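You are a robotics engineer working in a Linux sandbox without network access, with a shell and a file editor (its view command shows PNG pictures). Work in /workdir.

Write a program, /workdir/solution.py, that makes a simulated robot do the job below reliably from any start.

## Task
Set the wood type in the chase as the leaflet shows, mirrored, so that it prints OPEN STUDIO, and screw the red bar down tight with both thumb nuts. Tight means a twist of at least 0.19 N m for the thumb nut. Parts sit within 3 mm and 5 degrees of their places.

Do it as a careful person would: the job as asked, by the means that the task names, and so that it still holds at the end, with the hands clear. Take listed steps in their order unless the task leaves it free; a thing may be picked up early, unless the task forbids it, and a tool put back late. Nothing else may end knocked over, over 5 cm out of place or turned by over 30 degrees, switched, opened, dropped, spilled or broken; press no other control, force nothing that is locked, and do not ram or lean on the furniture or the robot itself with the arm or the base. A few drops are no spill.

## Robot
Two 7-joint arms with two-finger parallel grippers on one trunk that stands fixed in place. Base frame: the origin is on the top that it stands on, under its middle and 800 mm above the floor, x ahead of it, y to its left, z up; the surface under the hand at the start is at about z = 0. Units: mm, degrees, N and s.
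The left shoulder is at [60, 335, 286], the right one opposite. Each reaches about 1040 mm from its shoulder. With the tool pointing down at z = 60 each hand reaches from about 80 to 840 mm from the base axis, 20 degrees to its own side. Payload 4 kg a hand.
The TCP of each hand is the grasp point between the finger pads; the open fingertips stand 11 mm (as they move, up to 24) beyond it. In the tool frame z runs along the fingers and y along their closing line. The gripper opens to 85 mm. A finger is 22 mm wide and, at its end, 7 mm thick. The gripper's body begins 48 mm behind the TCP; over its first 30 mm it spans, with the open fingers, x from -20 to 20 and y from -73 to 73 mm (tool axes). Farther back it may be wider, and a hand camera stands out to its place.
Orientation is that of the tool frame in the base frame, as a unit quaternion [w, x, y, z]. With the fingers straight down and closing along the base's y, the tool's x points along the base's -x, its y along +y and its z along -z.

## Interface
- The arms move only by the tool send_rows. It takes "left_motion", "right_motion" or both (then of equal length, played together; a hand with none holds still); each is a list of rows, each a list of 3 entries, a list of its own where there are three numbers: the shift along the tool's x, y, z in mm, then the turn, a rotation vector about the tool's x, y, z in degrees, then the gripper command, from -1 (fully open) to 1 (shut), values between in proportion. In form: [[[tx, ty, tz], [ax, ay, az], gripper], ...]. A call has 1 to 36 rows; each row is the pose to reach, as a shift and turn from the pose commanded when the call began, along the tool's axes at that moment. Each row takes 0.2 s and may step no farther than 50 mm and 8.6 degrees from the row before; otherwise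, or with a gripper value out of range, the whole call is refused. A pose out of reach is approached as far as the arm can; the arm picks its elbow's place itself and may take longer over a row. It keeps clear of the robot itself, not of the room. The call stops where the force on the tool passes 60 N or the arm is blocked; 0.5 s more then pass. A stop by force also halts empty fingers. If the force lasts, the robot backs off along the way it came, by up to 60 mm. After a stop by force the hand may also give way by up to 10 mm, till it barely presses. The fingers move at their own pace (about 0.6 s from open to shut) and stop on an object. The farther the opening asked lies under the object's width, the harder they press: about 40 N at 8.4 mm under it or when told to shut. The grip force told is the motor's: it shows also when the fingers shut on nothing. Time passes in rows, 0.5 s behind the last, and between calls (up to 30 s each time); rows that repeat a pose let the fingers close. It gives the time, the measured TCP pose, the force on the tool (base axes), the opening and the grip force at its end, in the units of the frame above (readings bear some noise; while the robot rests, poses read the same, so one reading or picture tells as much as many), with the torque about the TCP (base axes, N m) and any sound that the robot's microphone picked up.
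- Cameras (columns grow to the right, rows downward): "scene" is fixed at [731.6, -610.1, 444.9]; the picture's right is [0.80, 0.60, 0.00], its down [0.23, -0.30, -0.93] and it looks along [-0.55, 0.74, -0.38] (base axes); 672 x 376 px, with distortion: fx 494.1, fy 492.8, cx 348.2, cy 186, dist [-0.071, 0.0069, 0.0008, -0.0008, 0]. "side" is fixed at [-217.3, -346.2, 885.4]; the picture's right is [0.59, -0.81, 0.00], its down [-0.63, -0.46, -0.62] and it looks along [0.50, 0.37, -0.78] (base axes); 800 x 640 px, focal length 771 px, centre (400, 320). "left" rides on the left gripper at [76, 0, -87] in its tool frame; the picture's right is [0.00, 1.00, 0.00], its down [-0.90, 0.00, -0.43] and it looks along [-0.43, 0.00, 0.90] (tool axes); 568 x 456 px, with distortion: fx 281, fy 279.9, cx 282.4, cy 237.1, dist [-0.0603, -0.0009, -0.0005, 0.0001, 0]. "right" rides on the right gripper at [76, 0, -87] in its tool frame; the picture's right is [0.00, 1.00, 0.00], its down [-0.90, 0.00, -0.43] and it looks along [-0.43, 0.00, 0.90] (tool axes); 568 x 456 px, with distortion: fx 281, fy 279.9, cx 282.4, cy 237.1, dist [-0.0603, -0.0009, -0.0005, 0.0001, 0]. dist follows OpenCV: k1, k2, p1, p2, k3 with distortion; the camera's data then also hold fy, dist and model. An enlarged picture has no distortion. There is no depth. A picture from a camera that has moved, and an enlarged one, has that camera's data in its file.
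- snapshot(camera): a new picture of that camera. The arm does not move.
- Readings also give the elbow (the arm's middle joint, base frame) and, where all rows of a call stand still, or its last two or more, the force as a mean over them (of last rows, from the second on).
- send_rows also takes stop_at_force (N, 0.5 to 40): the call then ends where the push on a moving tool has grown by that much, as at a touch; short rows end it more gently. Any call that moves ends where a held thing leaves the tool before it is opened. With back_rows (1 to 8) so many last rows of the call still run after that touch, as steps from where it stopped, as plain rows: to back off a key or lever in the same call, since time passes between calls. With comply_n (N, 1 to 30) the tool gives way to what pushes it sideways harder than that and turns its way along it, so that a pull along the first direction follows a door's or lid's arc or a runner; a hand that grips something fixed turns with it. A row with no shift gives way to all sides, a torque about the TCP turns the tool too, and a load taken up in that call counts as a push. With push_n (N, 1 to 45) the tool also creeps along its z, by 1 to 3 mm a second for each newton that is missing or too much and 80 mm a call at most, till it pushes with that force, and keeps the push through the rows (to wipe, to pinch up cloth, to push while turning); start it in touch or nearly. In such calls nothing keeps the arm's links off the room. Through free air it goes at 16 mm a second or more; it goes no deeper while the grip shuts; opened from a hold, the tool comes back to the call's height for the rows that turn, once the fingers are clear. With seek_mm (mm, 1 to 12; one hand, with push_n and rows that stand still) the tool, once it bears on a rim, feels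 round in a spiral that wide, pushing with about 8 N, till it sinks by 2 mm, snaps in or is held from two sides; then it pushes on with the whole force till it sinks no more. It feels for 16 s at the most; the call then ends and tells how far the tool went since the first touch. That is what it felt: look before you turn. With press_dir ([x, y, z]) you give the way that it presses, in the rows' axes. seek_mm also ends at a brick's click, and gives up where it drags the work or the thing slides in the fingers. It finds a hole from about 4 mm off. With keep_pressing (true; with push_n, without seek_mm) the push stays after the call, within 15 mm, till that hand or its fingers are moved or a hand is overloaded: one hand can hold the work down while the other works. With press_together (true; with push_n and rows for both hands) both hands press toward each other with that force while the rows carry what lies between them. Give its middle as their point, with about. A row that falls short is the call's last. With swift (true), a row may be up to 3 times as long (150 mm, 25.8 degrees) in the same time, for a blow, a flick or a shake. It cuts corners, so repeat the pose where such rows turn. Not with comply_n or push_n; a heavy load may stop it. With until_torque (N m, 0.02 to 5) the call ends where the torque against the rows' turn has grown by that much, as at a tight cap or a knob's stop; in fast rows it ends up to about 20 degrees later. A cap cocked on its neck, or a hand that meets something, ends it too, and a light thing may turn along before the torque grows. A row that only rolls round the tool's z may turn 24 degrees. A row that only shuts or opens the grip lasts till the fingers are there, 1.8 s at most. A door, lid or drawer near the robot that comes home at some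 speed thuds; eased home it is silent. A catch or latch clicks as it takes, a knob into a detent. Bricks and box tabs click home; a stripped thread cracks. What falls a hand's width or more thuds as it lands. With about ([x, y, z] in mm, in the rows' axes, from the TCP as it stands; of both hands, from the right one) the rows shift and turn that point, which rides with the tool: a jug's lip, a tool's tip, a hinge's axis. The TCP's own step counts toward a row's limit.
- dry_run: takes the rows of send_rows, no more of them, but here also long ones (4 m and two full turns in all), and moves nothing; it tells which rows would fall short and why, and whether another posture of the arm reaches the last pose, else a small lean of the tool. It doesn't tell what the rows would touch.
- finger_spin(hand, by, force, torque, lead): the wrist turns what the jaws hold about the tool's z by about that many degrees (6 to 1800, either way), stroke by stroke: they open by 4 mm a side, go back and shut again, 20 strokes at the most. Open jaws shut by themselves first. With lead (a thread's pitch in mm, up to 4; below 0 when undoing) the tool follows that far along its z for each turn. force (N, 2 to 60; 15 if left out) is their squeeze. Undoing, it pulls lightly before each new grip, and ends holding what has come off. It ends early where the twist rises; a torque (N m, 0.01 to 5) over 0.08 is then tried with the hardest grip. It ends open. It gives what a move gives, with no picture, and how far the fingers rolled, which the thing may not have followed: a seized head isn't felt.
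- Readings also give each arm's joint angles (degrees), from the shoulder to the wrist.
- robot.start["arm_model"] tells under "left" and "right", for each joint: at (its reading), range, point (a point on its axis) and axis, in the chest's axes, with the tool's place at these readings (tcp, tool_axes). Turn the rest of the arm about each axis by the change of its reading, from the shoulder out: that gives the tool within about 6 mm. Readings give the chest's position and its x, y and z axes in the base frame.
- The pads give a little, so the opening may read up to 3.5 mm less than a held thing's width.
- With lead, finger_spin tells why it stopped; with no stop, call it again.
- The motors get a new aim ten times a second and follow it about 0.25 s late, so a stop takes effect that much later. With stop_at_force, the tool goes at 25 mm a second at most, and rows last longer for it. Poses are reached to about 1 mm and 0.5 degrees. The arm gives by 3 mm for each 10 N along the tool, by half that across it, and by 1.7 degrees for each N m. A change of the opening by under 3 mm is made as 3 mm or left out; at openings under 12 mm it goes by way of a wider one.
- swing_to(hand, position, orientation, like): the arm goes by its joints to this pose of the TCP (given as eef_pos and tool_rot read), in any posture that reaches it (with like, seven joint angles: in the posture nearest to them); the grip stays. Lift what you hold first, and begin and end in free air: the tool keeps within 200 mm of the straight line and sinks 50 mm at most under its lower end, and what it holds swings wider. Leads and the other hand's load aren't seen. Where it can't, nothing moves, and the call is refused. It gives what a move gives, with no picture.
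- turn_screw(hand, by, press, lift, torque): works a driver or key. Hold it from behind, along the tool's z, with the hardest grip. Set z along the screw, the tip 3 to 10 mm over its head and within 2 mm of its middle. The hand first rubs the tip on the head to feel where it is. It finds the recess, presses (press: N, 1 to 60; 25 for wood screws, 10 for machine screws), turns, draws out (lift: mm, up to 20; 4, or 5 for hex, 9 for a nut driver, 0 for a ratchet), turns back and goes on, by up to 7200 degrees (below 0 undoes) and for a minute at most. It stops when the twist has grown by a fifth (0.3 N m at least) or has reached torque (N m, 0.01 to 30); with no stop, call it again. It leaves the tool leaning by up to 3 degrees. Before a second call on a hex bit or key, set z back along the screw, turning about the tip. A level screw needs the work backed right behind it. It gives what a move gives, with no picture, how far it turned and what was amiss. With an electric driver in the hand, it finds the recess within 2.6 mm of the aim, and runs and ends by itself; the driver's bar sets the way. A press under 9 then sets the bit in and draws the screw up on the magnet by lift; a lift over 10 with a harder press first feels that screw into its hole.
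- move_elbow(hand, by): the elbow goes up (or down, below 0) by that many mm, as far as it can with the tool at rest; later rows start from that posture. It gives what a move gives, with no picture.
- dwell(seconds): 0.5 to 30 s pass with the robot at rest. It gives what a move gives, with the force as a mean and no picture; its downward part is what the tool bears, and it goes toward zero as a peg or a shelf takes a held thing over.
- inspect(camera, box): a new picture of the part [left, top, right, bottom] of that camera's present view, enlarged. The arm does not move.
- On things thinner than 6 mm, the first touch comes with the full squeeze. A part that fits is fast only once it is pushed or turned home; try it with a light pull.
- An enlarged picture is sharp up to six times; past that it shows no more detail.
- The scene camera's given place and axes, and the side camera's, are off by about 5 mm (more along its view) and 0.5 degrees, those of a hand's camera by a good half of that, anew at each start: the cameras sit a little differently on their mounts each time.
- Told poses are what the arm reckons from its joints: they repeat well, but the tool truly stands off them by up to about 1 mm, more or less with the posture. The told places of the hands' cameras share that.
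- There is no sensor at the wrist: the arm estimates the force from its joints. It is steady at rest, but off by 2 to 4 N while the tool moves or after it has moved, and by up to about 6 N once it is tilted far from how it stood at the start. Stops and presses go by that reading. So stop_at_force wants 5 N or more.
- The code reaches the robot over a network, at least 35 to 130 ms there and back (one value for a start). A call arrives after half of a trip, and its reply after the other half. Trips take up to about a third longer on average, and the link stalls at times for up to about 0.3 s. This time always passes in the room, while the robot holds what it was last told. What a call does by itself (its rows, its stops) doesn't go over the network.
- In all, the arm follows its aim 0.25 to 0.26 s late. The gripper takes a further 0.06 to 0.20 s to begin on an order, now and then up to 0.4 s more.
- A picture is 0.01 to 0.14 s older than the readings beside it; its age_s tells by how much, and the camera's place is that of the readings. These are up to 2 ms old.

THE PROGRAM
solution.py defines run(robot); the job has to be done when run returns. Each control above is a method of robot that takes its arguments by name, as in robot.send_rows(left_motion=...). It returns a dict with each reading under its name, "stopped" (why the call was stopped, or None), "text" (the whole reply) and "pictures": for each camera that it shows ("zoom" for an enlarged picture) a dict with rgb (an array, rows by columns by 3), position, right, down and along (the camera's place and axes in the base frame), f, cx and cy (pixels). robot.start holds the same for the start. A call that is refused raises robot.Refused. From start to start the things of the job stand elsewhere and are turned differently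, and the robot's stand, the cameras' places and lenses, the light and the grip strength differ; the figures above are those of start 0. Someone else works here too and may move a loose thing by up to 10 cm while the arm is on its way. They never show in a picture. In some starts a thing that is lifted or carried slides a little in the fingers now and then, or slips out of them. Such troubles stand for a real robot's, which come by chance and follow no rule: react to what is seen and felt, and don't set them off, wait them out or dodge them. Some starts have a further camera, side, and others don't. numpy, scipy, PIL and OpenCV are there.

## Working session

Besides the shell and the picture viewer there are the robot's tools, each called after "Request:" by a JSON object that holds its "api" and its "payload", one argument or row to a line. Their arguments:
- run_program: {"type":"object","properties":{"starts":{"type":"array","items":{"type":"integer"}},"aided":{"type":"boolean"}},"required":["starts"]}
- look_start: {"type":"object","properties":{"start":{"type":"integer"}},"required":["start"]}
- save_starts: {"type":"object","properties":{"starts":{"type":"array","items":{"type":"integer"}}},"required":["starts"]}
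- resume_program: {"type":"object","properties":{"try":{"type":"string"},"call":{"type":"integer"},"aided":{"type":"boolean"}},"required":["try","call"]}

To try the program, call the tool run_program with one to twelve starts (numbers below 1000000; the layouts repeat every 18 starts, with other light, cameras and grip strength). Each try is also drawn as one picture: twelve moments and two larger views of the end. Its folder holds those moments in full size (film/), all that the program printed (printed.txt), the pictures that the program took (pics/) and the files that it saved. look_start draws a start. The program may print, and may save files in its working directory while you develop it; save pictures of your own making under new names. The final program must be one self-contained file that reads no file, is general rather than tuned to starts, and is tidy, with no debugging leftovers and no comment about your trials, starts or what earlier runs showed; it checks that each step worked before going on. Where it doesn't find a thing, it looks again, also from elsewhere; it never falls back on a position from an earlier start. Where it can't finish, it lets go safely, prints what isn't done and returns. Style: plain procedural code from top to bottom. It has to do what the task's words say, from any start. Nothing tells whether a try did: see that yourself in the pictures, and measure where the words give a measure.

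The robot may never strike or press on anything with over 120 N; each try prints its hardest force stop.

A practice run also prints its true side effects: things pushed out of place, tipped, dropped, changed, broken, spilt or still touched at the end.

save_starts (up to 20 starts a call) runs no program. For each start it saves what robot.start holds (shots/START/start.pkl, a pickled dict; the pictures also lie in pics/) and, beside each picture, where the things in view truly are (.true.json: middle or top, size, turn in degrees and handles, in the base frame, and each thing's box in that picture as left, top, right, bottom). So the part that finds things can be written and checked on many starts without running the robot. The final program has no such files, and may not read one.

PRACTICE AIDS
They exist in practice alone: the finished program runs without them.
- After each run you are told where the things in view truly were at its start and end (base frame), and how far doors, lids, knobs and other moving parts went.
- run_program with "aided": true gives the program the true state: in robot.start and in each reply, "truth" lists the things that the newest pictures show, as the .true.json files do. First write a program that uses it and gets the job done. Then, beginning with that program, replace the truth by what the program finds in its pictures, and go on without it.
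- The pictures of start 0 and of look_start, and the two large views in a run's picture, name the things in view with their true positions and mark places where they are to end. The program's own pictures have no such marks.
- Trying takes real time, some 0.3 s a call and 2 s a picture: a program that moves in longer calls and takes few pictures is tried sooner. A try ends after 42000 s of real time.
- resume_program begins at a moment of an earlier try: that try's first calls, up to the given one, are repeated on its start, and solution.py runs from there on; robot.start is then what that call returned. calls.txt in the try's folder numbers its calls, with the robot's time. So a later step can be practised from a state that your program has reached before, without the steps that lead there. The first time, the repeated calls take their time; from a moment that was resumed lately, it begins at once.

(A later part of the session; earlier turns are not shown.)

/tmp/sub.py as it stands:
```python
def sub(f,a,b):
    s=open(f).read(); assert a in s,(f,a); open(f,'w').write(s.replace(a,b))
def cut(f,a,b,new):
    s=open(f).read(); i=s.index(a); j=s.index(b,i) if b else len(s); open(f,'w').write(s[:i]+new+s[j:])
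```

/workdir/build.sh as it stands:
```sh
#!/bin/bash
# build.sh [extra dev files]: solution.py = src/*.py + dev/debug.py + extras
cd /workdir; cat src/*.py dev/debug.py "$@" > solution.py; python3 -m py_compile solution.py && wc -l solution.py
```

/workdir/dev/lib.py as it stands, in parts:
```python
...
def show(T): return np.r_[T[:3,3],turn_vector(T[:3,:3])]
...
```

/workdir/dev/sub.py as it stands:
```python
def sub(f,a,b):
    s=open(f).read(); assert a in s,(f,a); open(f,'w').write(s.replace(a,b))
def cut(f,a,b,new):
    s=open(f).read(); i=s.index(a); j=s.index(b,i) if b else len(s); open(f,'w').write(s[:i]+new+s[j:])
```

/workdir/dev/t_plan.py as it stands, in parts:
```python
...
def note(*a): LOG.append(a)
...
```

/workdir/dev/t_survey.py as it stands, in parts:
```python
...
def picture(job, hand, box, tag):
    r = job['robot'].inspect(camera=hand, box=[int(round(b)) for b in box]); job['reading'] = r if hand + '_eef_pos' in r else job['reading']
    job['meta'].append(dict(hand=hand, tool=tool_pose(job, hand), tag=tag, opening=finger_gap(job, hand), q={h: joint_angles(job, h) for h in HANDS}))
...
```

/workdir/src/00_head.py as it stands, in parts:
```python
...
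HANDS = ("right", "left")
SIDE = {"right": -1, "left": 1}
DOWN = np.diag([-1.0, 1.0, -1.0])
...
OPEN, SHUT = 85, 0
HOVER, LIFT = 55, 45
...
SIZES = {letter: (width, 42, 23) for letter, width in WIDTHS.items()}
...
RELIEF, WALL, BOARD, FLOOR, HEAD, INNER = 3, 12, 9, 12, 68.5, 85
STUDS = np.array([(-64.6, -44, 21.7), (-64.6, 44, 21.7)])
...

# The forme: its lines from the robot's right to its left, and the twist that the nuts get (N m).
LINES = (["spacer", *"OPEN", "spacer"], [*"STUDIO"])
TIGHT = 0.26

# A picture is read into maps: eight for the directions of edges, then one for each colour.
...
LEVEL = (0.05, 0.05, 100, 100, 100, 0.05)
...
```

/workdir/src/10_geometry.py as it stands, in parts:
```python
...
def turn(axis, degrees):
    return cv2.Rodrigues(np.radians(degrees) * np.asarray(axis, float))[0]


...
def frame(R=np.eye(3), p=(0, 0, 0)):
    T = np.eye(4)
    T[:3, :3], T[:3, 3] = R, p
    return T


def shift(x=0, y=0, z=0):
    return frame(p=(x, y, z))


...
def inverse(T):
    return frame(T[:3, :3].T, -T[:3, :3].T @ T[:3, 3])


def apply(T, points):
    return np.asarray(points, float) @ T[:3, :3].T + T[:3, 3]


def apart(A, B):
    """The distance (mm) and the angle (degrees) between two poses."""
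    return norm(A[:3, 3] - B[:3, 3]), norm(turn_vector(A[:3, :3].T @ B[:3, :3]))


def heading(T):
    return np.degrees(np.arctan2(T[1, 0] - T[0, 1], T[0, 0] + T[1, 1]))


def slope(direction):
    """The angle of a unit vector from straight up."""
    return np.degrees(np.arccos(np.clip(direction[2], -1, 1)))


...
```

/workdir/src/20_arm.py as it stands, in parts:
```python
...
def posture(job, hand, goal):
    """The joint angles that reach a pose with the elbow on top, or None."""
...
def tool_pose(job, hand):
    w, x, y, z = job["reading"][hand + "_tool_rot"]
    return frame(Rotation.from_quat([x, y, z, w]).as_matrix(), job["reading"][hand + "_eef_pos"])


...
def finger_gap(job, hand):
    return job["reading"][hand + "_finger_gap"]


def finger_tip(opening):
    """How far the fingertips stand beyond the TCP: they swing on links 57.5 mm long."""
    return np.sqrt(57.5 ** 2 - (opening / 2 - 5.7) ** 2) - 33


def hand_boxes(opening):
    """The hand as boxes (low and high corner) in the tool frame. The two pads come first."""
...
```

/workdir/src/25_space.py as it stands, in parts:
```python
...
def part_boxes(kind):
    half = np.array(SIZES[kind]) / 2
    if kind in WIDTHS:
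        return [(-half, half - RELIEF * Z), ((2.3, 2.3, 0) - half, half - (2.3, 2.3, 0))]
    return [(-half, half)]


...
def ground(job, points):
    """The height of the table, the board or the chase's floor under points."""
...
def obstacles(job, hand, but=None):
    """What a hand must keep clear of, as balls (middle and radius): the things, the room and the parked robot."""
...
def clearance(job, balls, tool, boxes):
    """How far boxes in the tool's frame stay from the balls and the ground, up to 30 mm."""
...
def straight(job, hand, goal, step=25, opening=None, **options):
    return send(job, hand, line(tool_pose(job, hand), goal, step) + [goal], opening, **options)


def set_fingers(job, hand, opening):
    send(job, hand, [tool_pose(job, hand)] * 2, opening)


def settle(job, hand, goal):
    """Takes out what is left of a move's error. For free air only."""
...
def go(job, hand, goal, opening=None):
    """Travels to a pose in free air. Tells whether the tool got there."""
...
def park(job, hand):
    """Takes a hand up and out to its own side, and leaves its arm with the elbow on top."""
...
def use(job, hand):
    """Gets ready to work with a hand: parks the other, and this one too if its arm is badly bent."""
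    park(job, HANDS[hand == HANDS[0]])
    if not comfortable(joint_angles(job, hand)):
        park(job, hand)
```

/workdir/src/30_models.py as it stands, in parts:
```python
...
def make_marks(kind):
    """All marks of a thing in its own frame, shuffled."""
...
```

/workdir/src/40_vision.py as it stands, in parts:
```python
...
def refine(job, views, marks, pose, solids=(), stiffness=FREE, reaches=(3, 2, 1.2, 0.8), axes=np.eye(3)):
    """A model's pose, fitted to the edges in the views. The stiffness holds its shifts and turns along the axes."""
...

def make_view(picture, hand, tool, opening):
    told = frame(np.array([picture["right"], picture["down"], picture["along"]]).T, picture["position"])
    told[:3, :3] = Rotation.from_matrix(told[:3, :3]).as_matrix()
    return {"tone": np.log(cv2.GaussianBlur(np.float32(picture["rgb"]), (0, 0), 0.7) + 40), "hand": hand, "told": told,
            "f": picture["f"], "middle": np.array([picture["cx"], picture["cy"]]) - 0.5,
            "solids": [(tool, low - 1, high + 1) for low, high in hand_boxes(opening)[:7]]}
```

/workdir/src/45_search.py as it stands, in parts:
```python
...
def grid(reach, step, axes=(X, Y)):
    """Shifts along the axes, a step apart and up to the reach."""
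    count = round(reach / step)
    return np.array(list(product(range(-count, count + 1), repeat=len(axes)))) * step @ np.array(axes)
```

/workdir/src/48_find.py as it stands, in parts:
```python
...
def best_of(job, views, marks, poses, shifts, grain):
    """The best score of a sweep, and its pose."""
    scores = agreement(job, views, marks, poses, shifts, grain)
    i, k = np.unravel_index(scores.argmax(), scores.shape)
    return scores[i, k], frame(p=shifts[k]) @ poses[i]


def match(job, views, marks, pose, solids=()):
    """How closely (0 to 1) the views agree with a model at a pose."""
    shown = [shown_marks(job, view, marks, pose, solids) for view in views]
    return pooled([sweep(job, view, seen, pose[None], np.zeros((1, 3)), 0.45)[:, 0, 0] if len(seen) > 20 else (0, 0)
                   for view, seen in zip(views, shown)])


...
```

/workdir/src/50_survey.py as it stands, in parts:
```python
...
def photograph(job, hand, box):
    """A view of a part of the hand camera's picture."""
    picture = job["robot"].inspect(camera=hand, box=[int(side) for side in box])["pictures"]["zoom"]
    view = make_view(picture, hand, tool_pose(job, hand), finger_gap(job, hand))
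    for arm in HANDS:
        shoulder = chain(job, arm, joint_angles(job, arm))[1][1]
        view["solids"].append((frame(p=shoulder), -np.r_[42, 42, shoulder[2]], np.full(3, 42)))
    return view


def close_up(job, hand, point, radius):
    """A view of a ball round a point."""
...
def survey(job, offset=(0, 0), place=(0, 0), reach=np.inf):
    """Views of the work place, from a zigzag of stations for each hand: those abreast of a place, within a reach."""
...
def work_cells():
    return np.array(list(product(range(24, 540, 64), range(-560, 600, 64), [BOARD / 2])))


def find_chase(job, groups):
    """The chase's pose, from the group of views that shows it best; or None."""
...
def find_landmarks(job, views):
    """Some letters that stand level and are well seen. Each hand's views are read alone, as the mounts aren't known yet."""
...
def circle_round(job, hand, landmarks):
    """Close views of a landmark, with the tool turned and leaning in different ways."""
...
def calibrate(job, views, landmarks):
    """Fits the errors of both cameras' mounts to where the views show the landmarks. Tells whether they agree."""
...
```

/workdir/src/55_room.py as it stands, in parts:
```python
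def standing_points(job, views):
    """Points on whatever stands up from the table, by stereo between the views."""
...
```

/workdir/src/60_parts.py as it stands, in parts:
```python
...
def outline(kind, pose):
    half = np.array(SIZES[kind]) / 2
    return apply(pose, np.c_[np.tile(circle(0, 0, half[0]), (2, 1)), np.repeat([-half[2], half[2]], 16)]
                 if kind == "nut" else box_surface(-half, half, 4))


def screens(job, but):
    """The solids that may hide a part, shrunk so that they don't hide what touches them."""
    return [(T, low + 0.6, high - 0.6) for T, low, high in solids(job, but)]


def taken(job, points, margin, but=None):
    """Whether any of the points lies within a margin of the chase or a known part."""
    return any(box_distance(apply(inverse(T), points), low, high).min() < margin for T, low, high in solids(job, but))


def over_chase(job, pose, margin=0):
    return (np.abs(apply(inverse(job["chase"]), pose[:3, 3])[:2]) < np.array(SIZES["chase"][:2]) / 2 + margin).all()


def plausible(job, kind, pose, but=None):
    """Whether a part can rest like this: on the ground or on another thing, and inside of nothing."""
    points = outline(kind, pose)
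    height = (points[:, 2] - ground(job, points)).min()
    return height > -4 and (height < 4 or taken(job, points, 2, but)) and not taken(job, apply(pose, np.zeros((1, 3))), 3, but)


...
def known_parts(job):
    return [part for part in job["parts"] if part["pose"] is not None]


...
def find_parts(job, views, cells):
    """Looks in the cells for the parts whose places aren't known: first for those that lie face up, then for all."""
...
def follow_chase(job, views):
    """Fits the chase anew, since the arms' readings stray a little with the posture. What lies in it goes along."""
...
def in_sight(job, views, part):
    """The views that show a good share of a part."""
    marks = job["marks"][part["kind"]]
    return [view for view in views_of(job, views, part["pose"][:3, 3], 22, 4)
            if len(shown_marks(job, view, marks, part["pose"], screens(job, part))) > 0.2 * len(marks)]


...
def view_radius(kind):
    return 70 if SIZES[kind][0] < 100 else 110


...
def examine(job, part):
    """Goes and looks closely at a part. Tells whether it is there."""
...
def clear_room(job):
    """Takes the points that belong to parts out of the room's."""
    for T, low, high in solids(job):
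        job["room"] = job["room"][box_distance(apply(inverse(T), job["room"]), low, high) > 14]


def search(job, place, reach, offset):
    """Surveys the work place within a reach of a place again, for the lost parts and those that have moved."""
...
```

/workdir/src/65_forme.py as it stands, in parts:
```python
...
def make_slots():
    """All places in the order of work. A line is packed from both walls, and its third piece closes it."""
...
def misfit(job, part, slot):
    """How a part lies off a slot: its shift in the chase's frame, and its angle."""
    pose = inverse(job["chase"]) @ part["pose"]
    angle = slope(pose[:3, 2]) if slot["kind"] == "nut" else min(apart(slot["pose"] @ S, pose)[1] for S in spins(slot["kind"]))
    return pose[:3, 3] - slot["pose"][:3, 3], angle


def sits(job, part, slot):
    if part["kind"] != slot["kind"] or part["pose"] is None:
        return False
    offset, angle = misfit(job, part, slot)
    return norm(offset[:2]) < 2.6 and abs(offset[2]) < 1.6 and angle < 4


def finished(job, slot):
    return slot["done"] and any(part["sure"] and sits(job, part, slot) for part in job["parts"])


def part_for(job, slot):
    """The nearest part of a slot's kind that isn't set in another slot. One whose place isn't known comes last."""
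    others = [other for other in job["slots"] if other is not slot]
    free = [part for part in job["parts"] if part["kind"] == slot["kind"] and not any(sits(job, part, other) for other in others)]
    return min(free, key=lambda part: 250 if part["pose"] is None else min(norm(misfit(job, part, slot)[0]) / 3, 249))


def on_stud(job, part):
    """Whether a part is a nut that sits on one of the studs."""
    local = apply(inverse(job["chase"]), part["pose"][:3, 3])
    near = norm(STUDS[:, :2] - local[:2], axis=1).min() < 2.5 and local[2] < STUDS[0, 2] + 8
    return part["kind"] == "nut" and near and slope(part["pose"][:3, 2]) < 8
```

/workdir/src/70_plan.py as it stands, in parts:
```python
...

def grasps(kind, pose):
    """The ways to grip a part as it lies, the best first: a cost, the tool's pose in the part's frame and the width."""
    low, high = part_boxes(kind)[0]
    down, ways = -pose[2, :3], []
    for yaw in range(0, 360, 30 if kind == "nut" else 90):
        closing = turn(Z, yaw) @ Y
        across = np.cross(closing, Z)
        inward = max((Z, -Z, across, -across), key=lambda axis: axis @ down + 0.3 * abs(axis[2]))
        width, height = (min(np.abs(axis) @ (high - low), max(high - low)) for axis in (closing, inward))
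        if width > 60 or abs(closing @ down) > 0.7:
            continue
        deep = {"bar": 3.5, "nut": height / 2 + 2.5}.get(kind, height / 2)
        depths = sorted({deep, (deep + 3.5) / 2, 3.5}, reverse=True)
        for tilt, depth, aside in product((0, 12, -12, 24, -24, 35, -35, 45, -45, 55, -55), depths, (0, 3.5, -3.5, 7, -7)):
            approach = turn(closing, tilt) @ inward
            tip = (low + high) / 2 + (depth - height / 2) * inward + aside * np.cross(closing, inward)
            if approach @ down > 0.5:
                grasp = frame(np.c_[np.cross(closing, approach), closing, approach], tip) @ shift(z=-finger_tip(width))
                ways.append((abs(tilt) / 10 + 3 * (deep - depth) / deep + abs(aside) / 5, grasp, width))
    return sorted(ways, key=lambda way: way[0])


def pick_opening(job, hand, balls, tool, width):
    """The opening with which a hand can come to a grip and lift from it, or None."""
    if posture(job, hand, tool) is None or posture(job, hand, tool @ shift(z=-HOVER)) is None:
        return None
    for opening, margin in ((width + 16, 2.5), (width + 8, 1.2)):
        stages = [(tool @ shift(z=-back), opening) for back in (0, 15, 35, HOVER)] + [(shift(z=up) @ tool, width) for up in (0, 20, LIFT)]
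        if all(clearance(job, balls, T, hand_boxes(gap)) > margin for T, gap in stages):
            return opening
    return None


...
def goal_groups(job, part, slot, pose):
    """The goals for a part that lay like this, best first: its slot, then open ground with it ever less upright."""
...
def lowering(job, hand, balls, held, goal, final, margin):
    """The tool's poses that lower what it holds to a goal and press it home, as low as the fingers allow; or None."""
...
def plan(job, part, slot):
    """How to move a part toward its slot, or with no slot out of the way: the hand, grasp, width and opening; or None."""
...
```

View /workdir/start0/pics/000_side.png

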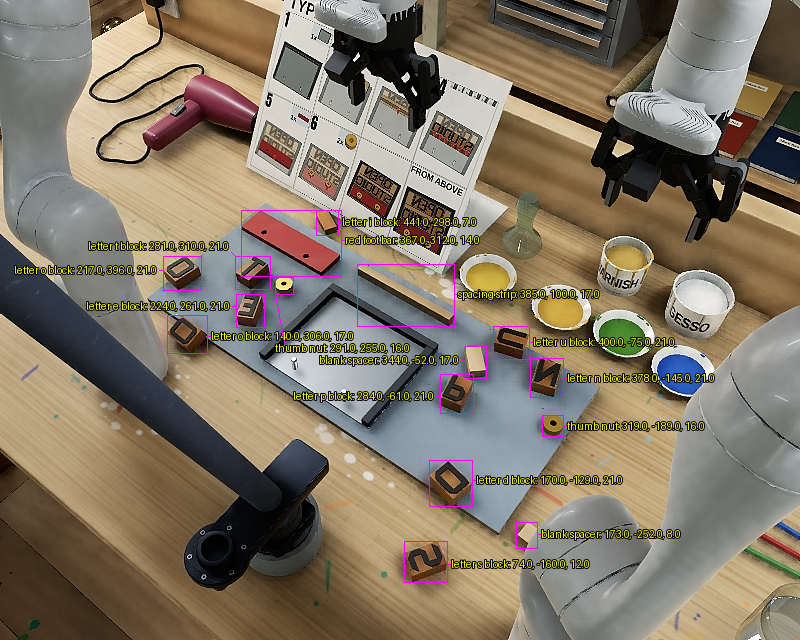

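```bash
cd /workdir && cat dev/t_bar.py | head -30 && python3 - <<'E'
exec(open('dev/sub.py').read())
cut('src/70_plan.py','def grasps(kind, pose):','def pick_opening','''def grasps(kind, pose):
    """The ways to grip a part as it lies, the best first: a cost, the tool's pose in the part's frame and the width."""
    low, high = part_boxes(kind)[0]
    down, ways = -pose[2, :3], []
    axes = [(turn(Z, yaw) @ Y, Z) for yaw in range(0, 360, 30 if kind == "nut" else 90)] + [(Z, X), (-Z, X)]
    for closing, first in axes:
        across = np.cross(closing, first)
        inward = max((first, -first, across, -across), key=lambda axis: axis @ down + 0.3 * abs(axis[2]))
        width, height = (min(np.abs(axis) @ size, max(size)) for axis, size in ((closing, SIZES[kind]), (inward, high - low)))
        if width > 60 or abs(closing @ down) > 0.7:
            continue
        middle = (low + high) / 2 * (1 - np.abs(closing))
        deep = {"bar": 3.5, "nut": height / 2 + 2.5}.get(kind, height / 2)
        depths = sorted({deep, (deep + 3.5) / 2, 3.5}, reverse=True)
        for tilt, depth, aside in product((0, 12, -12, 24, -24, 35, -35, 45, -45, 55, -55), depths, (0, 3.5, -3.5, 7, -7)):
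            approach = turn(closing, tilt) @ inward
            tip = middle + (depth - height / 2) * inward + aside * np.cross(closing, inward)
            if approach @ down > 0.5:
                grasp = frame(np.c_[np.cross(closing, approach), closing, approach], tip) @ shift(z=-finger_tip(width))
                ways.append((abs(tilt) / 10 + 3 * (deep - depth) / deep + abs(aside) / 5, grasp, width))
    return sorted(ways, key=lambda way: way[0])


''')
cut('src/65_forme.py','\n\ndef on_stud',None,'')
sub('src/60_parts.py','def plausible(job, kind, pose, but=None):','''def on_stud(job, kind, pose):
    """Whether this is a nut that sits on one of the studs."""
    local = apply(inverse(job["chase"]), pose[:3, 3])
    near = norm(STUDS[:, :2] - local[:2], axis=1).min() < 2.5 and local[2] < STUDS[0, 2] + 8
    return kind == "nut" and near and slope(np.abs(pose[:3, 2])) < 10


def plausible(job, kind, pose, but=None):''')
sub('src/60_parts.py','''    return height > -4 and (height < 4 or taken(job, points, 2, but)) and not taken(job, apply(pose, np.zeros((1, 3))), 3, but)
''','''    borne = height > -4 and (height < 4 or taken(job, points, 2, but))
    return borne and not taken(job, pose[None, :3, 3], 3, but) or on_stud(job, kind, pose)
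''')
E
cat > src/80_hands.py <<'E'


# ---------------------------------------------------------------- handling

def rise(job, hand, height=LIFT):
    straight(job, hand, shift(z=height) @ tool_pose(job, hand), 15)


def feel(job, hand, goal, force=7, step=3):
    """Moves slowly toward a pose till the tool meets something. Gives how far it stays short."""
    straight(job, hand, goal, step, stop_at_force=force)
    return apart(tool_pose(job, hand), goal)[0]


def reach_for(job, part, hand, grasp, opening):
    """Brings the open fingers round a part, after a last look at it. Tells whether they got there."""
    marks, others = job["marks"][part["kind"]], screens(job, part)
    use(job, hand)
    if not go(job, hand, part["pose"] @ grasp @ shift(z=-HOVER), opening):
        return False
    views = [close_up(job, hand, part["pose"][:3, 3], view_radius(part["kind"]))]
    pose = refine(job, views, marks, part["pose"], others, LEVEL, (2, 1.5, 1, 0.7))
    note("   reach", part["kind"], hand, match(job, views, marks, pose, others), show(inverse(part["pose"]) @ pose), opening)
    if match(job, views, marks, pose, others) < 0.5:
        return False
    part["pose"] = pose
    settle(job, hand, pose @ grasp @ shift(z=-HOVER))
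    if feel(job, hand, pose @ grasp, 8, 5) > 1.5:
        straight(job, hand, pose @ grasp @ shift(z=-HOVER))
        return False
    settle(job, hand, pose @ grasp)
    return True


def pick_up(job, part, hand, grasp, width, opening):
    """Grips a part and lifts it. Tells whether the fingers have shut on it."""
    if reach_for(job, part, hand, grasp, opening):
        set_fingers(job, hand, SHUT)
        note("   gripped", width, finger_gap(job, hand), job["reading"][hand + "_force"])
        if -4.5 < finger_gap(job, hand) - width < 2.5:
            job["held"] = {"hand": hand, "kind": part["kind"], "pose": inverse(grasp), "width": width}
            part.update(pose=None, sure=False)
            rise(job, hand)
            return True
        set_fingers(job, hand, opening)
        straight(job, hand, tool_pose(job, hand) @ shift(z=-HOVER))
    job["failed"].append((hand, part["pose"] @ grasp))
    return False


def holding(job):
    return finger_gap(job, job["held"]["hand"]) > job["held"]["width"] - 6


def load_pose(job):
    return tool_pose(job, job["held"]["hand"]) @ job["held"]["pose"]


def follow_load(job, view):
    """Fits anew how the part in the hand lies, since it may slide and turn between the pads."""
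    held = job["held"]
    tool, marks = tool_pose(job, held["hand"]), job["marks"][held["kind"]]
    slid = [tool @ shift(z=z) @ frame(turn(Y, angle)) @ held["pose"] for z in (-3, 0, 3, 6, 9) for angle in range(-24, 25, 4)]
    guesses = load_pose(job), best_of(job, [view], marks[:300], slid, grid(7, 1, [tool[:3, 0]]), 0.7)[1]
    fits = [refine(job, [view], marks, guess, (), (0.1, 0.1, 0.7, 100, 0.7, 0.3), (1.5, 1, 0.7, 0.5), tool[:3, :3]) for guess in guesses]
    scores = [match(job, [view], marks, pose) - doubt for pose, doubt in zip(fits, (0, 0.03))]
    note("   load", np.array(scores), show(inverse(tool) @ fits[np.argmax(scores)] @ inverse(held["pose"])))
    if max(scores) > 0.5:
        held["pose"] = inverse(tool) @ fits[np.argmax(scores)]


def look_ahead(job, goal):
    """From beside a goal, takes a look at the part in the hand and at what lies about the goal."""
    hand, radius = job["held"]["hand"], view_radius(job["held"]["kind"])
    view = close_up(job, hand, (goal[:3, 3] + load_pose(job)[:3, 3]) / 2, radius + 10)
    follow_load(job, view)
    if over_chase(job, goal):
        half = np.array(SIZES[job["held"]["kind"]]) / 2 + 1
        view["solids"].append((load_pose(job), -half, half))
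        before = job["chase"]
        follow_chase(job, [view])
        note("   chase", show(inverse(before) @ job["chase"]))
        for part in known_parts(job):
            if part["sure"] and over_chase(job, part["pose"]) and in_sight(job, [view], part):
                part["pose"] = refine(job, [view], job["marks"][part["kind"]], part["pose"], screens(job, part),
                                      (1, 1, 100, 100, 100, 1), (1, 0.7, 0.5))


def choose_goal(job, part, slot, lay, margin):
    """Where the part in the hand goes: whether into its slot, and the tool's poses for that; or None."""
    held = job["held"]
    balls = obstacles(job, held["hand"])
    for final, goals in goal_groups(job, part, slot, lay):
        for goal in sorted(goals, key=lambda goal: apart(goal[0], load_pose(job))[1]):
            tools = lowering(job, held["hand"], balls, held, goal, final, margin)
            if tools is not None:
                return final, *tools
    return None


def let_go(job, part):
    """Opens the fingers a little and lifts them clear. The part is then thought to lie under where it was held."""
    held, pose = job["held"], load_pose(job)
    points = outline(part["kind"], pose)
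    fallen = shift(z=-max((points[:, 2] - ground(job, points)).min(), 0)) @ pose
    part.update(pose=fallen if holding(job) else None, place=pose[:3, 3])
    job["held"] = None
    set_fingers(job, held["hand"], held["width"] + 6)
    rise(job, held["hand"])


def set_down_here(job, part):
    """Lowers the part in the hand till it touches, and lets it go."""
    hand = job["held"]["hand"]
    if holding(job):
        feel(job, hand, shift(z=-outline(part["kind"], load_pose(job))[:, 2].min()) @ tool_pose(job, hand))
    let_go(job, part)


def put_down(job, part, slot, lay):
    """Carries the part in the hand, which lay like this, into its slot or else to open ground."""
    hand, kind = job["held"]["hand"], part["kind"]
    for aside in (0, 0, 0.7, -0.7, None, None, None):
        slot = None if aside is None else slot
        aim = choose_goal(job, part, slot, lay, 1) if holding(job) else None
        if aim is None:
            break
        above = shift(z=LIFT) @ aim[1]
        stands = (frame(p=-back * above[:3, 0] * (1, 1, 0)) @ above for back in (45, 0))
        if not any(holding(job) and go(job, hand, T) for T in stands):
            slot = None
            continue
        look_ahead(job, aim[1] @ job["held"]["pose"])
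        way = choose_goal(job, part, slot, lay, 0.5)
        if way is None or apart(way[1], aim[1])[0] > 25 or apart(way[1], aim[1])[1] > 25:
            continue
        final, landing, release = way
        landing = frame(p=(aside or 0) * job["chase"][:3, 1]) @ landing
        straight(job, hand, shift(z=LIFT) @ landing)
        settle(job, hand, shift(z=LIFT - 15) @ landing)
        short = feel(job, hand, landing) if holding(job) else 0
        note("   landing", kind, final, short, show(inverse(job["chase"]) @ load_pose(job)), job["reading"][hand + "_force"])
        if not holding(job):
            break
        if final and kind == "nut" and short < 5:
            part.update(pose=load_pose(job))
            job["held"] = None
            return spin(job, hand, part, slot)
        if short < 2.5:
            if final:
                feel(job, hand, shift(z=tool_pose(job, hand)[2, 3] - landing[2, 3]) @ release, 15)
            return let_go(job, part)
        if not final:
            job["room"] = np.vstack([job["room"], load_pose(job)[:3, 3] * (1, 1, 0) + 15 * Z])
        rise(job, hand, LIFT - short)
    if holding(job):
        go(job, hand, shift(z=LIFT) @ lay @ inverse(job["held"]["pose"]))
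    set_down_here(job, part)


def move(job, part, slot):
    """Takes a part toward its slot, or with no slot out of the way. Tells whether there was a way to try."""
    way = plan(job, part, slot)
    if way is not None and pick_up(job, part, *way):
        put_down(job, part, slot, tool_pose(job, way[0]) @ job["held"]["pose"])
    return way is not None


def free_pose(job, poses, opening, but=None):
    """A hand and one of the poses, such that the hand can come down into it; the hand at work first. Or None."""
    for hand in sorted(HANDS, key=lambda hand: tool_pose(job, hand)[2, 3]):
        balls = obstacles(job, hand, but)
        for T in sorted(poses, key=lambda T: apart(T, tool_pose(job, hand))[1]):
            if all(posture(job, hand, S) is not None and clearance(job, balls, S, hand_boxes(opening)) > 1
                   for S in (T, T @ shift(z=-20), T @ shift(z=-HOVER))):
                return hand, T
    return None


def push(job, part, direction, travel):
    """Pushes a part in the chase with shut fingers, level or down on its highest end, till it goes no farther."""
    points, middle = outline(part["kind"], part["pose"]), part["pose"][:3, 3]
    if direction[2] < 0:
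        top = middle + 0.75 * (points[points[:, 2].argmax()] - middle)
        tips, yaw = [(*(top + k * (middle - top))[:2], points[:, 2].max() + 3) for k in (0, 0.2, 1)], heading(job["chase"])
    else:
        behind = middle + (((points - middle) @ direction).min() - 14) * direction
        tips, yaw = [(*behind[:2], FLOOR + 4)], np.degrees(np.arctan2(direction[1], direction[0]))
    for tip in tips:
        way = free_pose(job, [frame(turn(Z, yaw + more) @ DOWN, tip) @ shift(z=-finger_tip(SHUT)) for more in (0, 180)], SHUT)
        if way is not None:
            hand, start = way
            use(job, hand)
            if go(job, hand, start @ shift(z=-HOVER), SHUT):
                settle(job, hand, start @ shift(z=-HOVER))
                if feel(job, hand, start, 7, 5) < 2:
                    short = feel(job, hand, frame(p=(travel + 6) * direction) @ start, 8, 2)
                    note("   pushed", part["kind"], direction, travel, short, job["reading"][hand + "_force"])
                    straight(job, hand, frame(p=-3 * direction) @ tool_pose(job, hand))
                    part.update(pose=frame(p=travel * direction) @ part["pose"], sure=False)
                rise(job, hand)
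            return


def spin(job, hand, part, slot):
    """Screws down the nut between the fingers, by three turns or till it is tight, and lifts the fingers clear."""
    before = tool_pose(job, hand)[2, 3]
    job["reading"] = job["robot"].finger_spin(hand=hand, by=1150, force=15, torque=TIGHT, lead=PITCH)
    note("   spin", job["reading"]["stopped"], job["reading"]["text"][-400:], tool_pose(job, hand)[2, 3] - before)
    slot["tight"] = "rose to the torque" in (job["reading"]["stopped"] or "")
    part.update(pose=shift(z=tool_pose(job, hand)[2, 3] - before) @ part["pose"], sure=False)
    set_fingers(job, hand, SIZES["nut"][0] + 14)
    rise(job, hand)


def screw(job, part, slot):
    """Puts the fingers round a nut that sits on its stud, and screws it on."""
    place, width = part["pose"][:3, 3], SIZES["nut"][0]
    part["pose"] = frame(p=place)
    poses = [frame(turn(Z, yaw) @ DOWN, place - 2.5 * Z) @ shift(z=-finger_tip(width)) for yaw in range(0, 360, 45)]
    way = free_pose(job, poses, width + 10, part)
    if way is not None and reach_for(job, part, way[0], inverse(part["pose"]) @ way[1], width + 10):
        spin(job, way[0], part, slot)
E
cat > src/90_run.py <<'E'


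# ---------------------------------------------------------------- the job

def prepare(job):
    """Surveys the work place, calibrates the hands' cameras and finds the things. Tells whether that worked."""
    for hand in HANDS:
        rise(job, hand, 350 - tool_pose(job, hand)[2, 3])
    for hand in sorted(HANDS, key=lambda hand: -SIDE[hand] * tool_pose(job, hand)[1, 3]):
        park(job, hand)
    for offset in OFFSETS:
        views = survey(job, offset)
        job["chase"] = find_chase(job, [[view for view in views if view["hand"] == hand] for hand in HANDS])
        if job["chase"] is None:
            continue
        job["room"] = standing_points(job, views[::4])
        landmarks = find_landmarks(job, views)
        close = [view for hand in HANDS for view in circle_round(job, hand, landmarks)]
        if landmarks and calibrate(job, views + close, landmarks):
            job["chase"] = find_chase(job, [views + close])
            if job["chase"] is not None:
                note("chase", show(job["chase"]))
                find_parts(job, views, work_cells())
                clear_room(job)
                return True
    return False


def slack(job, part, slot):
    """The direction in which a part that lies almost in its slot still has to be pushed, and how far; or None."""
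    offset, angle = misfit(job, part, slot)
    allowed = 0.9 + 0.6 * slot["pushes"]
    if slot["kind"] == "nut" or slot["pushes"] > 3 or angle > 12 or abs(offset[1]) > 6 or not -30 < offset[0] < 3:
        return None
    if slot["kind"] == "bar":
        return (-Z, offset[2] + 3) if norm(offset[:2]) < 2.6 and (offset[2] > 1.2 or angle > 1.5) else None
    lags = [(job["chase"][:3, 0], -offset[0]), (job["chase"][:3, 1] * slot["side"], -offset[1] * slot["side"])]
    return next((lag for lag in lags if lag[1] > allowed and abs(offset[2]) < 1.6), None)


def strays(job, but):
    """The parts that lie in the chase, but in no slot."""
    return [part for part in known_parts(job) if part is not but and over_chase(job, part["pose"])
            and not on_stud(job, part["kind"], part["pose"]) and not any(sits(job, part, slot) for slot in job["slots"])]


def make_room(job, part):
    """Takes the nearest loose neighbour of a part out of the way."""
    points = outline(part["kind"], part["pose"])
    gaps = [(KDTree(points).query(outline(other["kind"], other["pose"]))[0].min(), other) for other in known_parts(job)
            if other is not part and not over_chase(job, other["pose"])]
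    for gap, other in sorted(gaps, key=lambda entry: entry[0]):
        if gap < 45 and (not examine(job, other) or move(job, other, None)):
            return
    job["failed"].clear()


def advance(job, slot):
    """Looks at the part that belongs in a slot, and does the next thing that it needs."""
    part = part_for(job, slot)
    note(slot["kind"], "step", slot["steps"], None if part["pose"] is None else part["pose"][:3, 3])
    if part["pose"] is None:
        near = part["place"] is not None and part["searches"] % 3 == 0
        search(job, part["place"] if near else np.zeros(3), 170 if near else np.inf, OFFSETS[part["searches"] % 3])
        part["searches"] += 1
        return
    part["place"] = part["pose"][:3, 3]
    if not examine(job, part) or finished(job, slot):
        return
    lag, seated = slack(job, part, slot), sits(job, part, slot)
    if over_chase(job, part["pose"]): note("   misfit", *misfit(job, part, slot))
    if lag is not None:
        slot["pushes"] += 1
        push(job, part, *lag)
    elif seated and (slot["tight"] or slot["kind"] != "nut"):
        slot["done"] = True
    elif on_stud(job, part["kind"], part["pose"]):
        screw(job, part, slot)
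    elif strays(job, part):
        stray = strays(job, part)[0]
        if examine(job, stray) and any(stray is other for other in strays(job, part)):
            move(job, stray, None)
    elif not move(job, part, slot):
        make_room(job, part)


def fill_slots(job):
    """Works on the first slot that isn't finished, till all are. Tells whether they are."""
    while True:
        slot = next((slot for slot in job["slots"] if not finished(job, slot)), None)
        if slot is None or slot["steps"] >= 16:
            return slot is None
        slot["steps"] += 1
        advance(job, slot)


def run(robot):
    slots = make_slots()
    job = {"robot": robot, "reading": robot.start, "marks": {kind: make_marks(kind) for kind in SIZES}, "slots": slots,
           "parts": [{"kind": slot["kind"], "pose": None, "sure": False, "place": None, "searches": 0} for slot in slots],
           "chase": None, "room": np.zeros((0, 3)), "held": None, "false": [], "failed": [],
           "mounts": {hand: np.eye(4) for hand in HANDS}, "opening": {hand: OPEN for hand in HANDS}}
    job["lenses"] = {hand: inverse(tool_pose(job, hand)) @ camera_pose(robot.start["pictures"][hand]) for hand in HANDS}
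    try:
        if prepare(job) and fill_slots(job):
            for part in job["parts"]:
                part["sure"] = False
            fill_slots(job)
        for hand in HANDS:
            park(job, hand)
    except robot.Refused as refusal:
        print("A move was refused:", refusal)
        if job["held"] is not None:
            set_down_here(job, {"kind": job["held"]["kind"]})
    left = [slot["kind"] for slot in slots if not finished(job, slot)]
    print("Not done: " + ", ".join(left) if left else "The type is set and both nuts are tight.")
E
python3 - <<'E'
exec(open('/workdir/dev/sub.py').read())
import os; os.chdir('/workdir')
sub('src/00_head.py','''# The forme: its lines from the robot's right to its left, and the twist that the nuts get (N m).''','''# The forme: its lines from the robot's right to its left, the twist that the nuts get (N m) and their thread's pitch.''')
sub('src/00_head.py','TIGHT = 0.26\n','TIGHT, PITCH = 0.26, 2\n\n# How the stations of a survey are shifted, to look again from elsewhere.\nOFFSETS = ((0, 0), (30, -50), (-40, 40))\n')
cut('src/45_search.py','def make_view','    return {"tone"','''def camera_pose(picture):
    axes = np.array([picture["right"], picture["down"], picture["along"]]).T
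    return frame(Rotation.from_matrix(axes).as_matrix(), picture["position"])


def make_view(picture, hand, tool, opening):
''')
cut('src/45_search.py','    return {"tone"','            "solids"','''    return {"tone": np.log(cv2.GaussianBlur(np.float32(picture["rgb"]), (0, 0), 0.7) + 40), "hand": hand,
            "told": camera_pose(picture), "f": picture["f"], "middle": np.array([picture["cx"], picture["cy"]]) - 0.5,
''')
E
grep -n "def make_view" -A6 src/*.py | head -20; ./build.sh
```

```text
def run(robot):
    job = dict(robot=robot, reading=robot.start)
    def at(x, y, z, w, yaw=-90, n=1, **kw):
        for _ in range(n): go(job, 'right', frame(turn(Z, yaw) @ DOWN, [x, y, z]), w, **kw)
    go(job, 'left', frame(turn(Z, 90) @ DOWN, [380, 480, 350])); say(job, 'left', 'left')
    go(job, 'right', frame(turn(Z, -90) @ DOWN, [380, -250, 350])); say(job, 'right'); print(joint_angles(job, 'left'), joint_angles(job, 'right'))
    at(417, 212, 100, 60); at(417, 212, 60, 60, n=2); say(job, 'over bar')
    at(417, 212, 15 + 21.8, 60, n=2); say(job, 'at bar')
    at(417, 212, 15 + 21.8, 30); say(job, 'grip')
    at(417, 212, 90, 30); at(417, 212, 90, 30); say(job, 'lifted'); robot.snapshot(camera='right')
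    at(250, 0, 90, 30); say(job, 'a')
    for i in range(3): at(250, 0, 66, 30); say(job, 'b')
    robot.snapshot(camera='right')
    at(250, 0, 12 + 23.5 + 21.8, 30, step=2, stop_at_force=6); say(job, 'down'); robot.snapshot(camera='right')
    at(250, 0, 12 + 23.5 + 21.8, 52); say(job, 'open'); robot.snapshot(camera='right')
    at(250, 0, 120, 52); robot.snapshot(camera='right')
    at(331, -123, 100, 42); at(331, -123, 60, 42, n=2); at(331, -123, 14 + 23.2, 42); at(331, -123, 14 + 23.2, 15); say(job, 'nut')
    at(331, -123, 100, 15); at(239, -44, 100, 15); at(239, -44, 67, 15, n=3); say(job, 'over stud'); robot.snapshot(camera='right')
    at(239, -44, 52, 15, step=1.5, stop_at_force=6); say(job, 'on stud'); robot.snapshot(camera='right')
    for i in range(3):
        job['reading'] = robot.finger_spin(hand='right', by=1080, force=15, torque=0.26, lead=1.25); say(job, 'spin'); robot.snapshot(camera='right')
    at(239, -44, 120, 50); robot.snapshot(camera='right')
src/40_vision.py:102:def make_view(picture, hand, tool, opening):
src/40_vision.py-103-    told = frame(np.array([picture["right"], picture["down"], picture["along"]]).T, picture["position"])
src/40_vision.py-104-    told[:3, :3] = Rotation.from_matrix(told[:3, :3]).as_matrix()
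src/40_vision.py-105-    return {"tone": np.log(cv2.GaussianBlur(np.float32(picture["rgb"]), (0, 0), 0.7) + 40), "hand": hand, "told": told,
src/40_vision.py-106-            "f": picture["f"], "middle": np.array([picture["cx"], picture["cy"]]) - 0.5,
src/40_vision.py-107-            "solids": [(tool, low - 1, high + 1) for low, high in hand_boxes(opening)[:7]]}
1631 solution.pyTraceback (most recent call last):
  File "<stdin>", line 5, in <module>
  File "<string>", line 4, in cut
ValueError: substring not found
```

```bash
cd /workdir && python3 - <<'E'
exec(open('/workdir/dev/sub.py').read())
cut('src/40_vision.py','def make_view','            "solids"','''def camera_pose(picture):
    axes = np.array([picture["right"], picture["down"], picture["along"]]).T
    return frame(Rotation.from_matrix(axes).as_matrix(), picture["position"])


def make_view(picture, hand, tool, opening):
    return {"tone": np.log(cv2.GaussianBlur(np.float32(picture["rgb"]), (0, 0), 0.7) + 40), "hand": hand,
            "told": camera_pose(picture), "f": picture["f"], "middle": np.array([picture["cx"], picture["cy"]]) - 0.5,
''')
E
grep -n "PITCH\|OFFSETS" src/00_head.py; ./build.sh; python3 -m pyflakes solution.py 2>&1 | head; cp solution.py /tmp/sol_v1.py
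```

```text
34:TIGHT, PITCH = 0.26, 2
37:OFFSETS = ((0, 0), (30, -50), (-40, 40))
1634 solution.py
python3.13: No module named pyflakes
```

Request:
{"api": "run_program", "payload": {
  "starts": [7]
}}

```text
start 7: the program crashed; ended at 1450 s after 880 calls; force stops 0; side effects: none; picture: runs/017_start7/film.png
truly, at the start (base frame, mm): blank spacer middle [452.0, -149.0, 17.0], turned 139.0 degrees; letter o block middle [247.0, 260.0, 21.0], turned -90.0 degrees; letter p block middle [360.0, -250.0, 21.0], turned -170.0 degrees; letter e block middle [247.0, 196.0, 21.0], turned -90.0 degrees; letter n block middle [432.0, -240.0, 21.0], turned -69.0 degrees; blank spacer middle [140.0, -276.0, 8.0], turned -122.0 degrees; letter s block middle [187.0, -203.0, 16.0], turned -93.0 degrees; letter t block middle [331.0, 260.0, 21.0], turned -90.0 degrees; letter u block middle [387.0, -101.0, 21.0], turned 172.0 degrees; letter d block middle [280.0, -190.0, 21.0], turned -104.0 degrees; letter i block middle [331.0, 196.0, 21.0], turned -90.0 degrees; letter o block middle [247.0, 324.0, 21.0], turned -90.0 degrees; spacing strip middle [435.0, 50.0, 17.0], turned -90.0 degrees; red foot bar middle [417.0, 262.0, 14.0], turned -90.0 degrees; thumb nut middle [423.0, 438.0, 7.0], turned -70.0 degrees; thumb nut middle [473.0, -91.0, 11.0], turned -21.0 degrees
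truly, at the end (base frame, mm): blank spacer middle [352.0, -23.0, 20.0], turned 90.0 degrees; letter o block middle [352.0, 6.0, 24.0], turned -90.0 degrees; letter p block middle [352.0, 39.0, 24.0], turned -90.0 degrees; letter e block middle [352.0, 68.0, 24.0], turned -90.0 degrees; letter n block middle [353.0, 98.0, 24.0], turned -90.0 degrees; blank spacer middle [353.0, 125.0, 20.0], turned -90.0 degrees; letter s block middle [295.0, -19.0, 24.0], turned -90.0 degrees; letter t block middle [296.0, 10.0, 24.0], turned -90.0 degrees; letter u block middle [297.0, 41.0, 24.0], turned -90.0 degrees; letter d block middle [297.0, 73.0, 24.0], turned -90.0 degrees; letter i block middle [297.0, 96.0, 24.0], turned -90.0 degrees; letter o block middle [297.0, 119.0, 24.0], turned -90.0 degrees; spacing strip middle [325.0, 51.0, 20.0], turned -90.0 degrees; red foot bar middle [252.0, 52.0, 16.0], turned -91.0 degrees; thumb nut middle [200.0, 112.0, 13.0], turned 24.0 degrees; thumb nut middle [240.0, 8.0, 27.0], turned 94.0 degrees
16 438.66   6.5 ]
[1356 #198]    recheck nut 0.8 True [ 0.22 -0.47  0.    0.    0.   -2.62]
[1356 #198]    recognise nut as nut 0.8 0.8 [0. 0. 0. 0. 0. 0.] 0
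[1356 #198]    plan nut final 0.0 11
[1360 #199]    reach nut left 0.8 [ 0.11  0.08  0.   -0.   -0.    2.53] 42
[1372 #199]    gripped 26 25.2 [-0.3, 1.5, 2.2]
[1377 #200]    load [0.72 0.66] [ 0.27 -0.81 -0.13 -0.   -0.12  0.01]
[1377 #200]    chase [-0.03  0.5   0.    0.    0.   -0.1 ]
[1386 #200]   send left stopped in row 11 (left hand): the force on the tool changed by as much as was asked; the commanded pose now lies on the row's line, as far  [] F [-1.6, 3.6, 3.1] off 1.3 0.3
[1386 #200]    landing nut True 1.31 [-64.48  43.9   27.2   -0.02   0.06 150.28] [-1.6, 3.6, 3.1]
[1408 #200]    spin the grip shut on nothing 1, 1.1, -2.2]
right_mean force: [-3.07, 1.21, -2.12]
right_moment: [-0.04, -0.46, -0.14]
right_finger_gap: 85.1
right_grip_force: 0.1
right_joint angles: [-55.8, 19.8, -30.3, 86.4, 9.9, 76.2, 114.3]
right_elbow: [133.1, -449.0, 683.0]
chest position: [-0.1, 0.0, 285.7]
chest axes: [[1.0, 0.0, 0.0], [0.0, 1.0, 0.0], [0.0, 0.0, 1.0]]
fingers rolled: 190.0
strokes: 2
stopped: the grip shut on nothing -2.9
[1411 #200] nut step 2 [239.51  96.01  36.3 ]
[1414 #202]    recheck O 0.79 True [0.47 0.03 1.95 0.94 0.18 0.27]
[1414 #202]    recheck U 0.89 True [-0.81  1.95 -0.   -0.    0.    0.47]
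[1414 #202]    recheck nut 0.09 False [ 0.6  -0.28  0.72  0.12  0.11  0.  ]
[1414 #202]    recognise nut as nut 0.24 0.08 [ 17.57  -0.59  -5.28  89.19  51.73 141.39] 72
[1414 #202] O step 3 [295.5  119.56  25.45]
[1418 #204]    recheck O 0.86 True [ 0.53 -0.95 -1.93 -0.94 -0.18 -0.11]
[1418 #204] nut step 3 None
[1449 #236]    found nut 0.83 [240.41   8.6   27.36] 0
Traceback (most recent call last):
  File "solution.py", line 1595, in run
    if prepare(job) and fill_slots(job):
                        ~~~~~~~~~~^^^^^
  File "solution.py", line 1584, in fill_slots
    advance(job, slot)
    ~~~~~~~^^^^^^^^^^^
  File "solution.py", line 1550, in advance
    part = part_for(job, slot)
  File "solution.py", line 1122, in part_for
    return min(free, key=lambda part: 250 if part["pose"] is None else min(norm(misfit(job, part, slot)[0]) / 3, 249))
ValueError: min() iterable argument is empty
```

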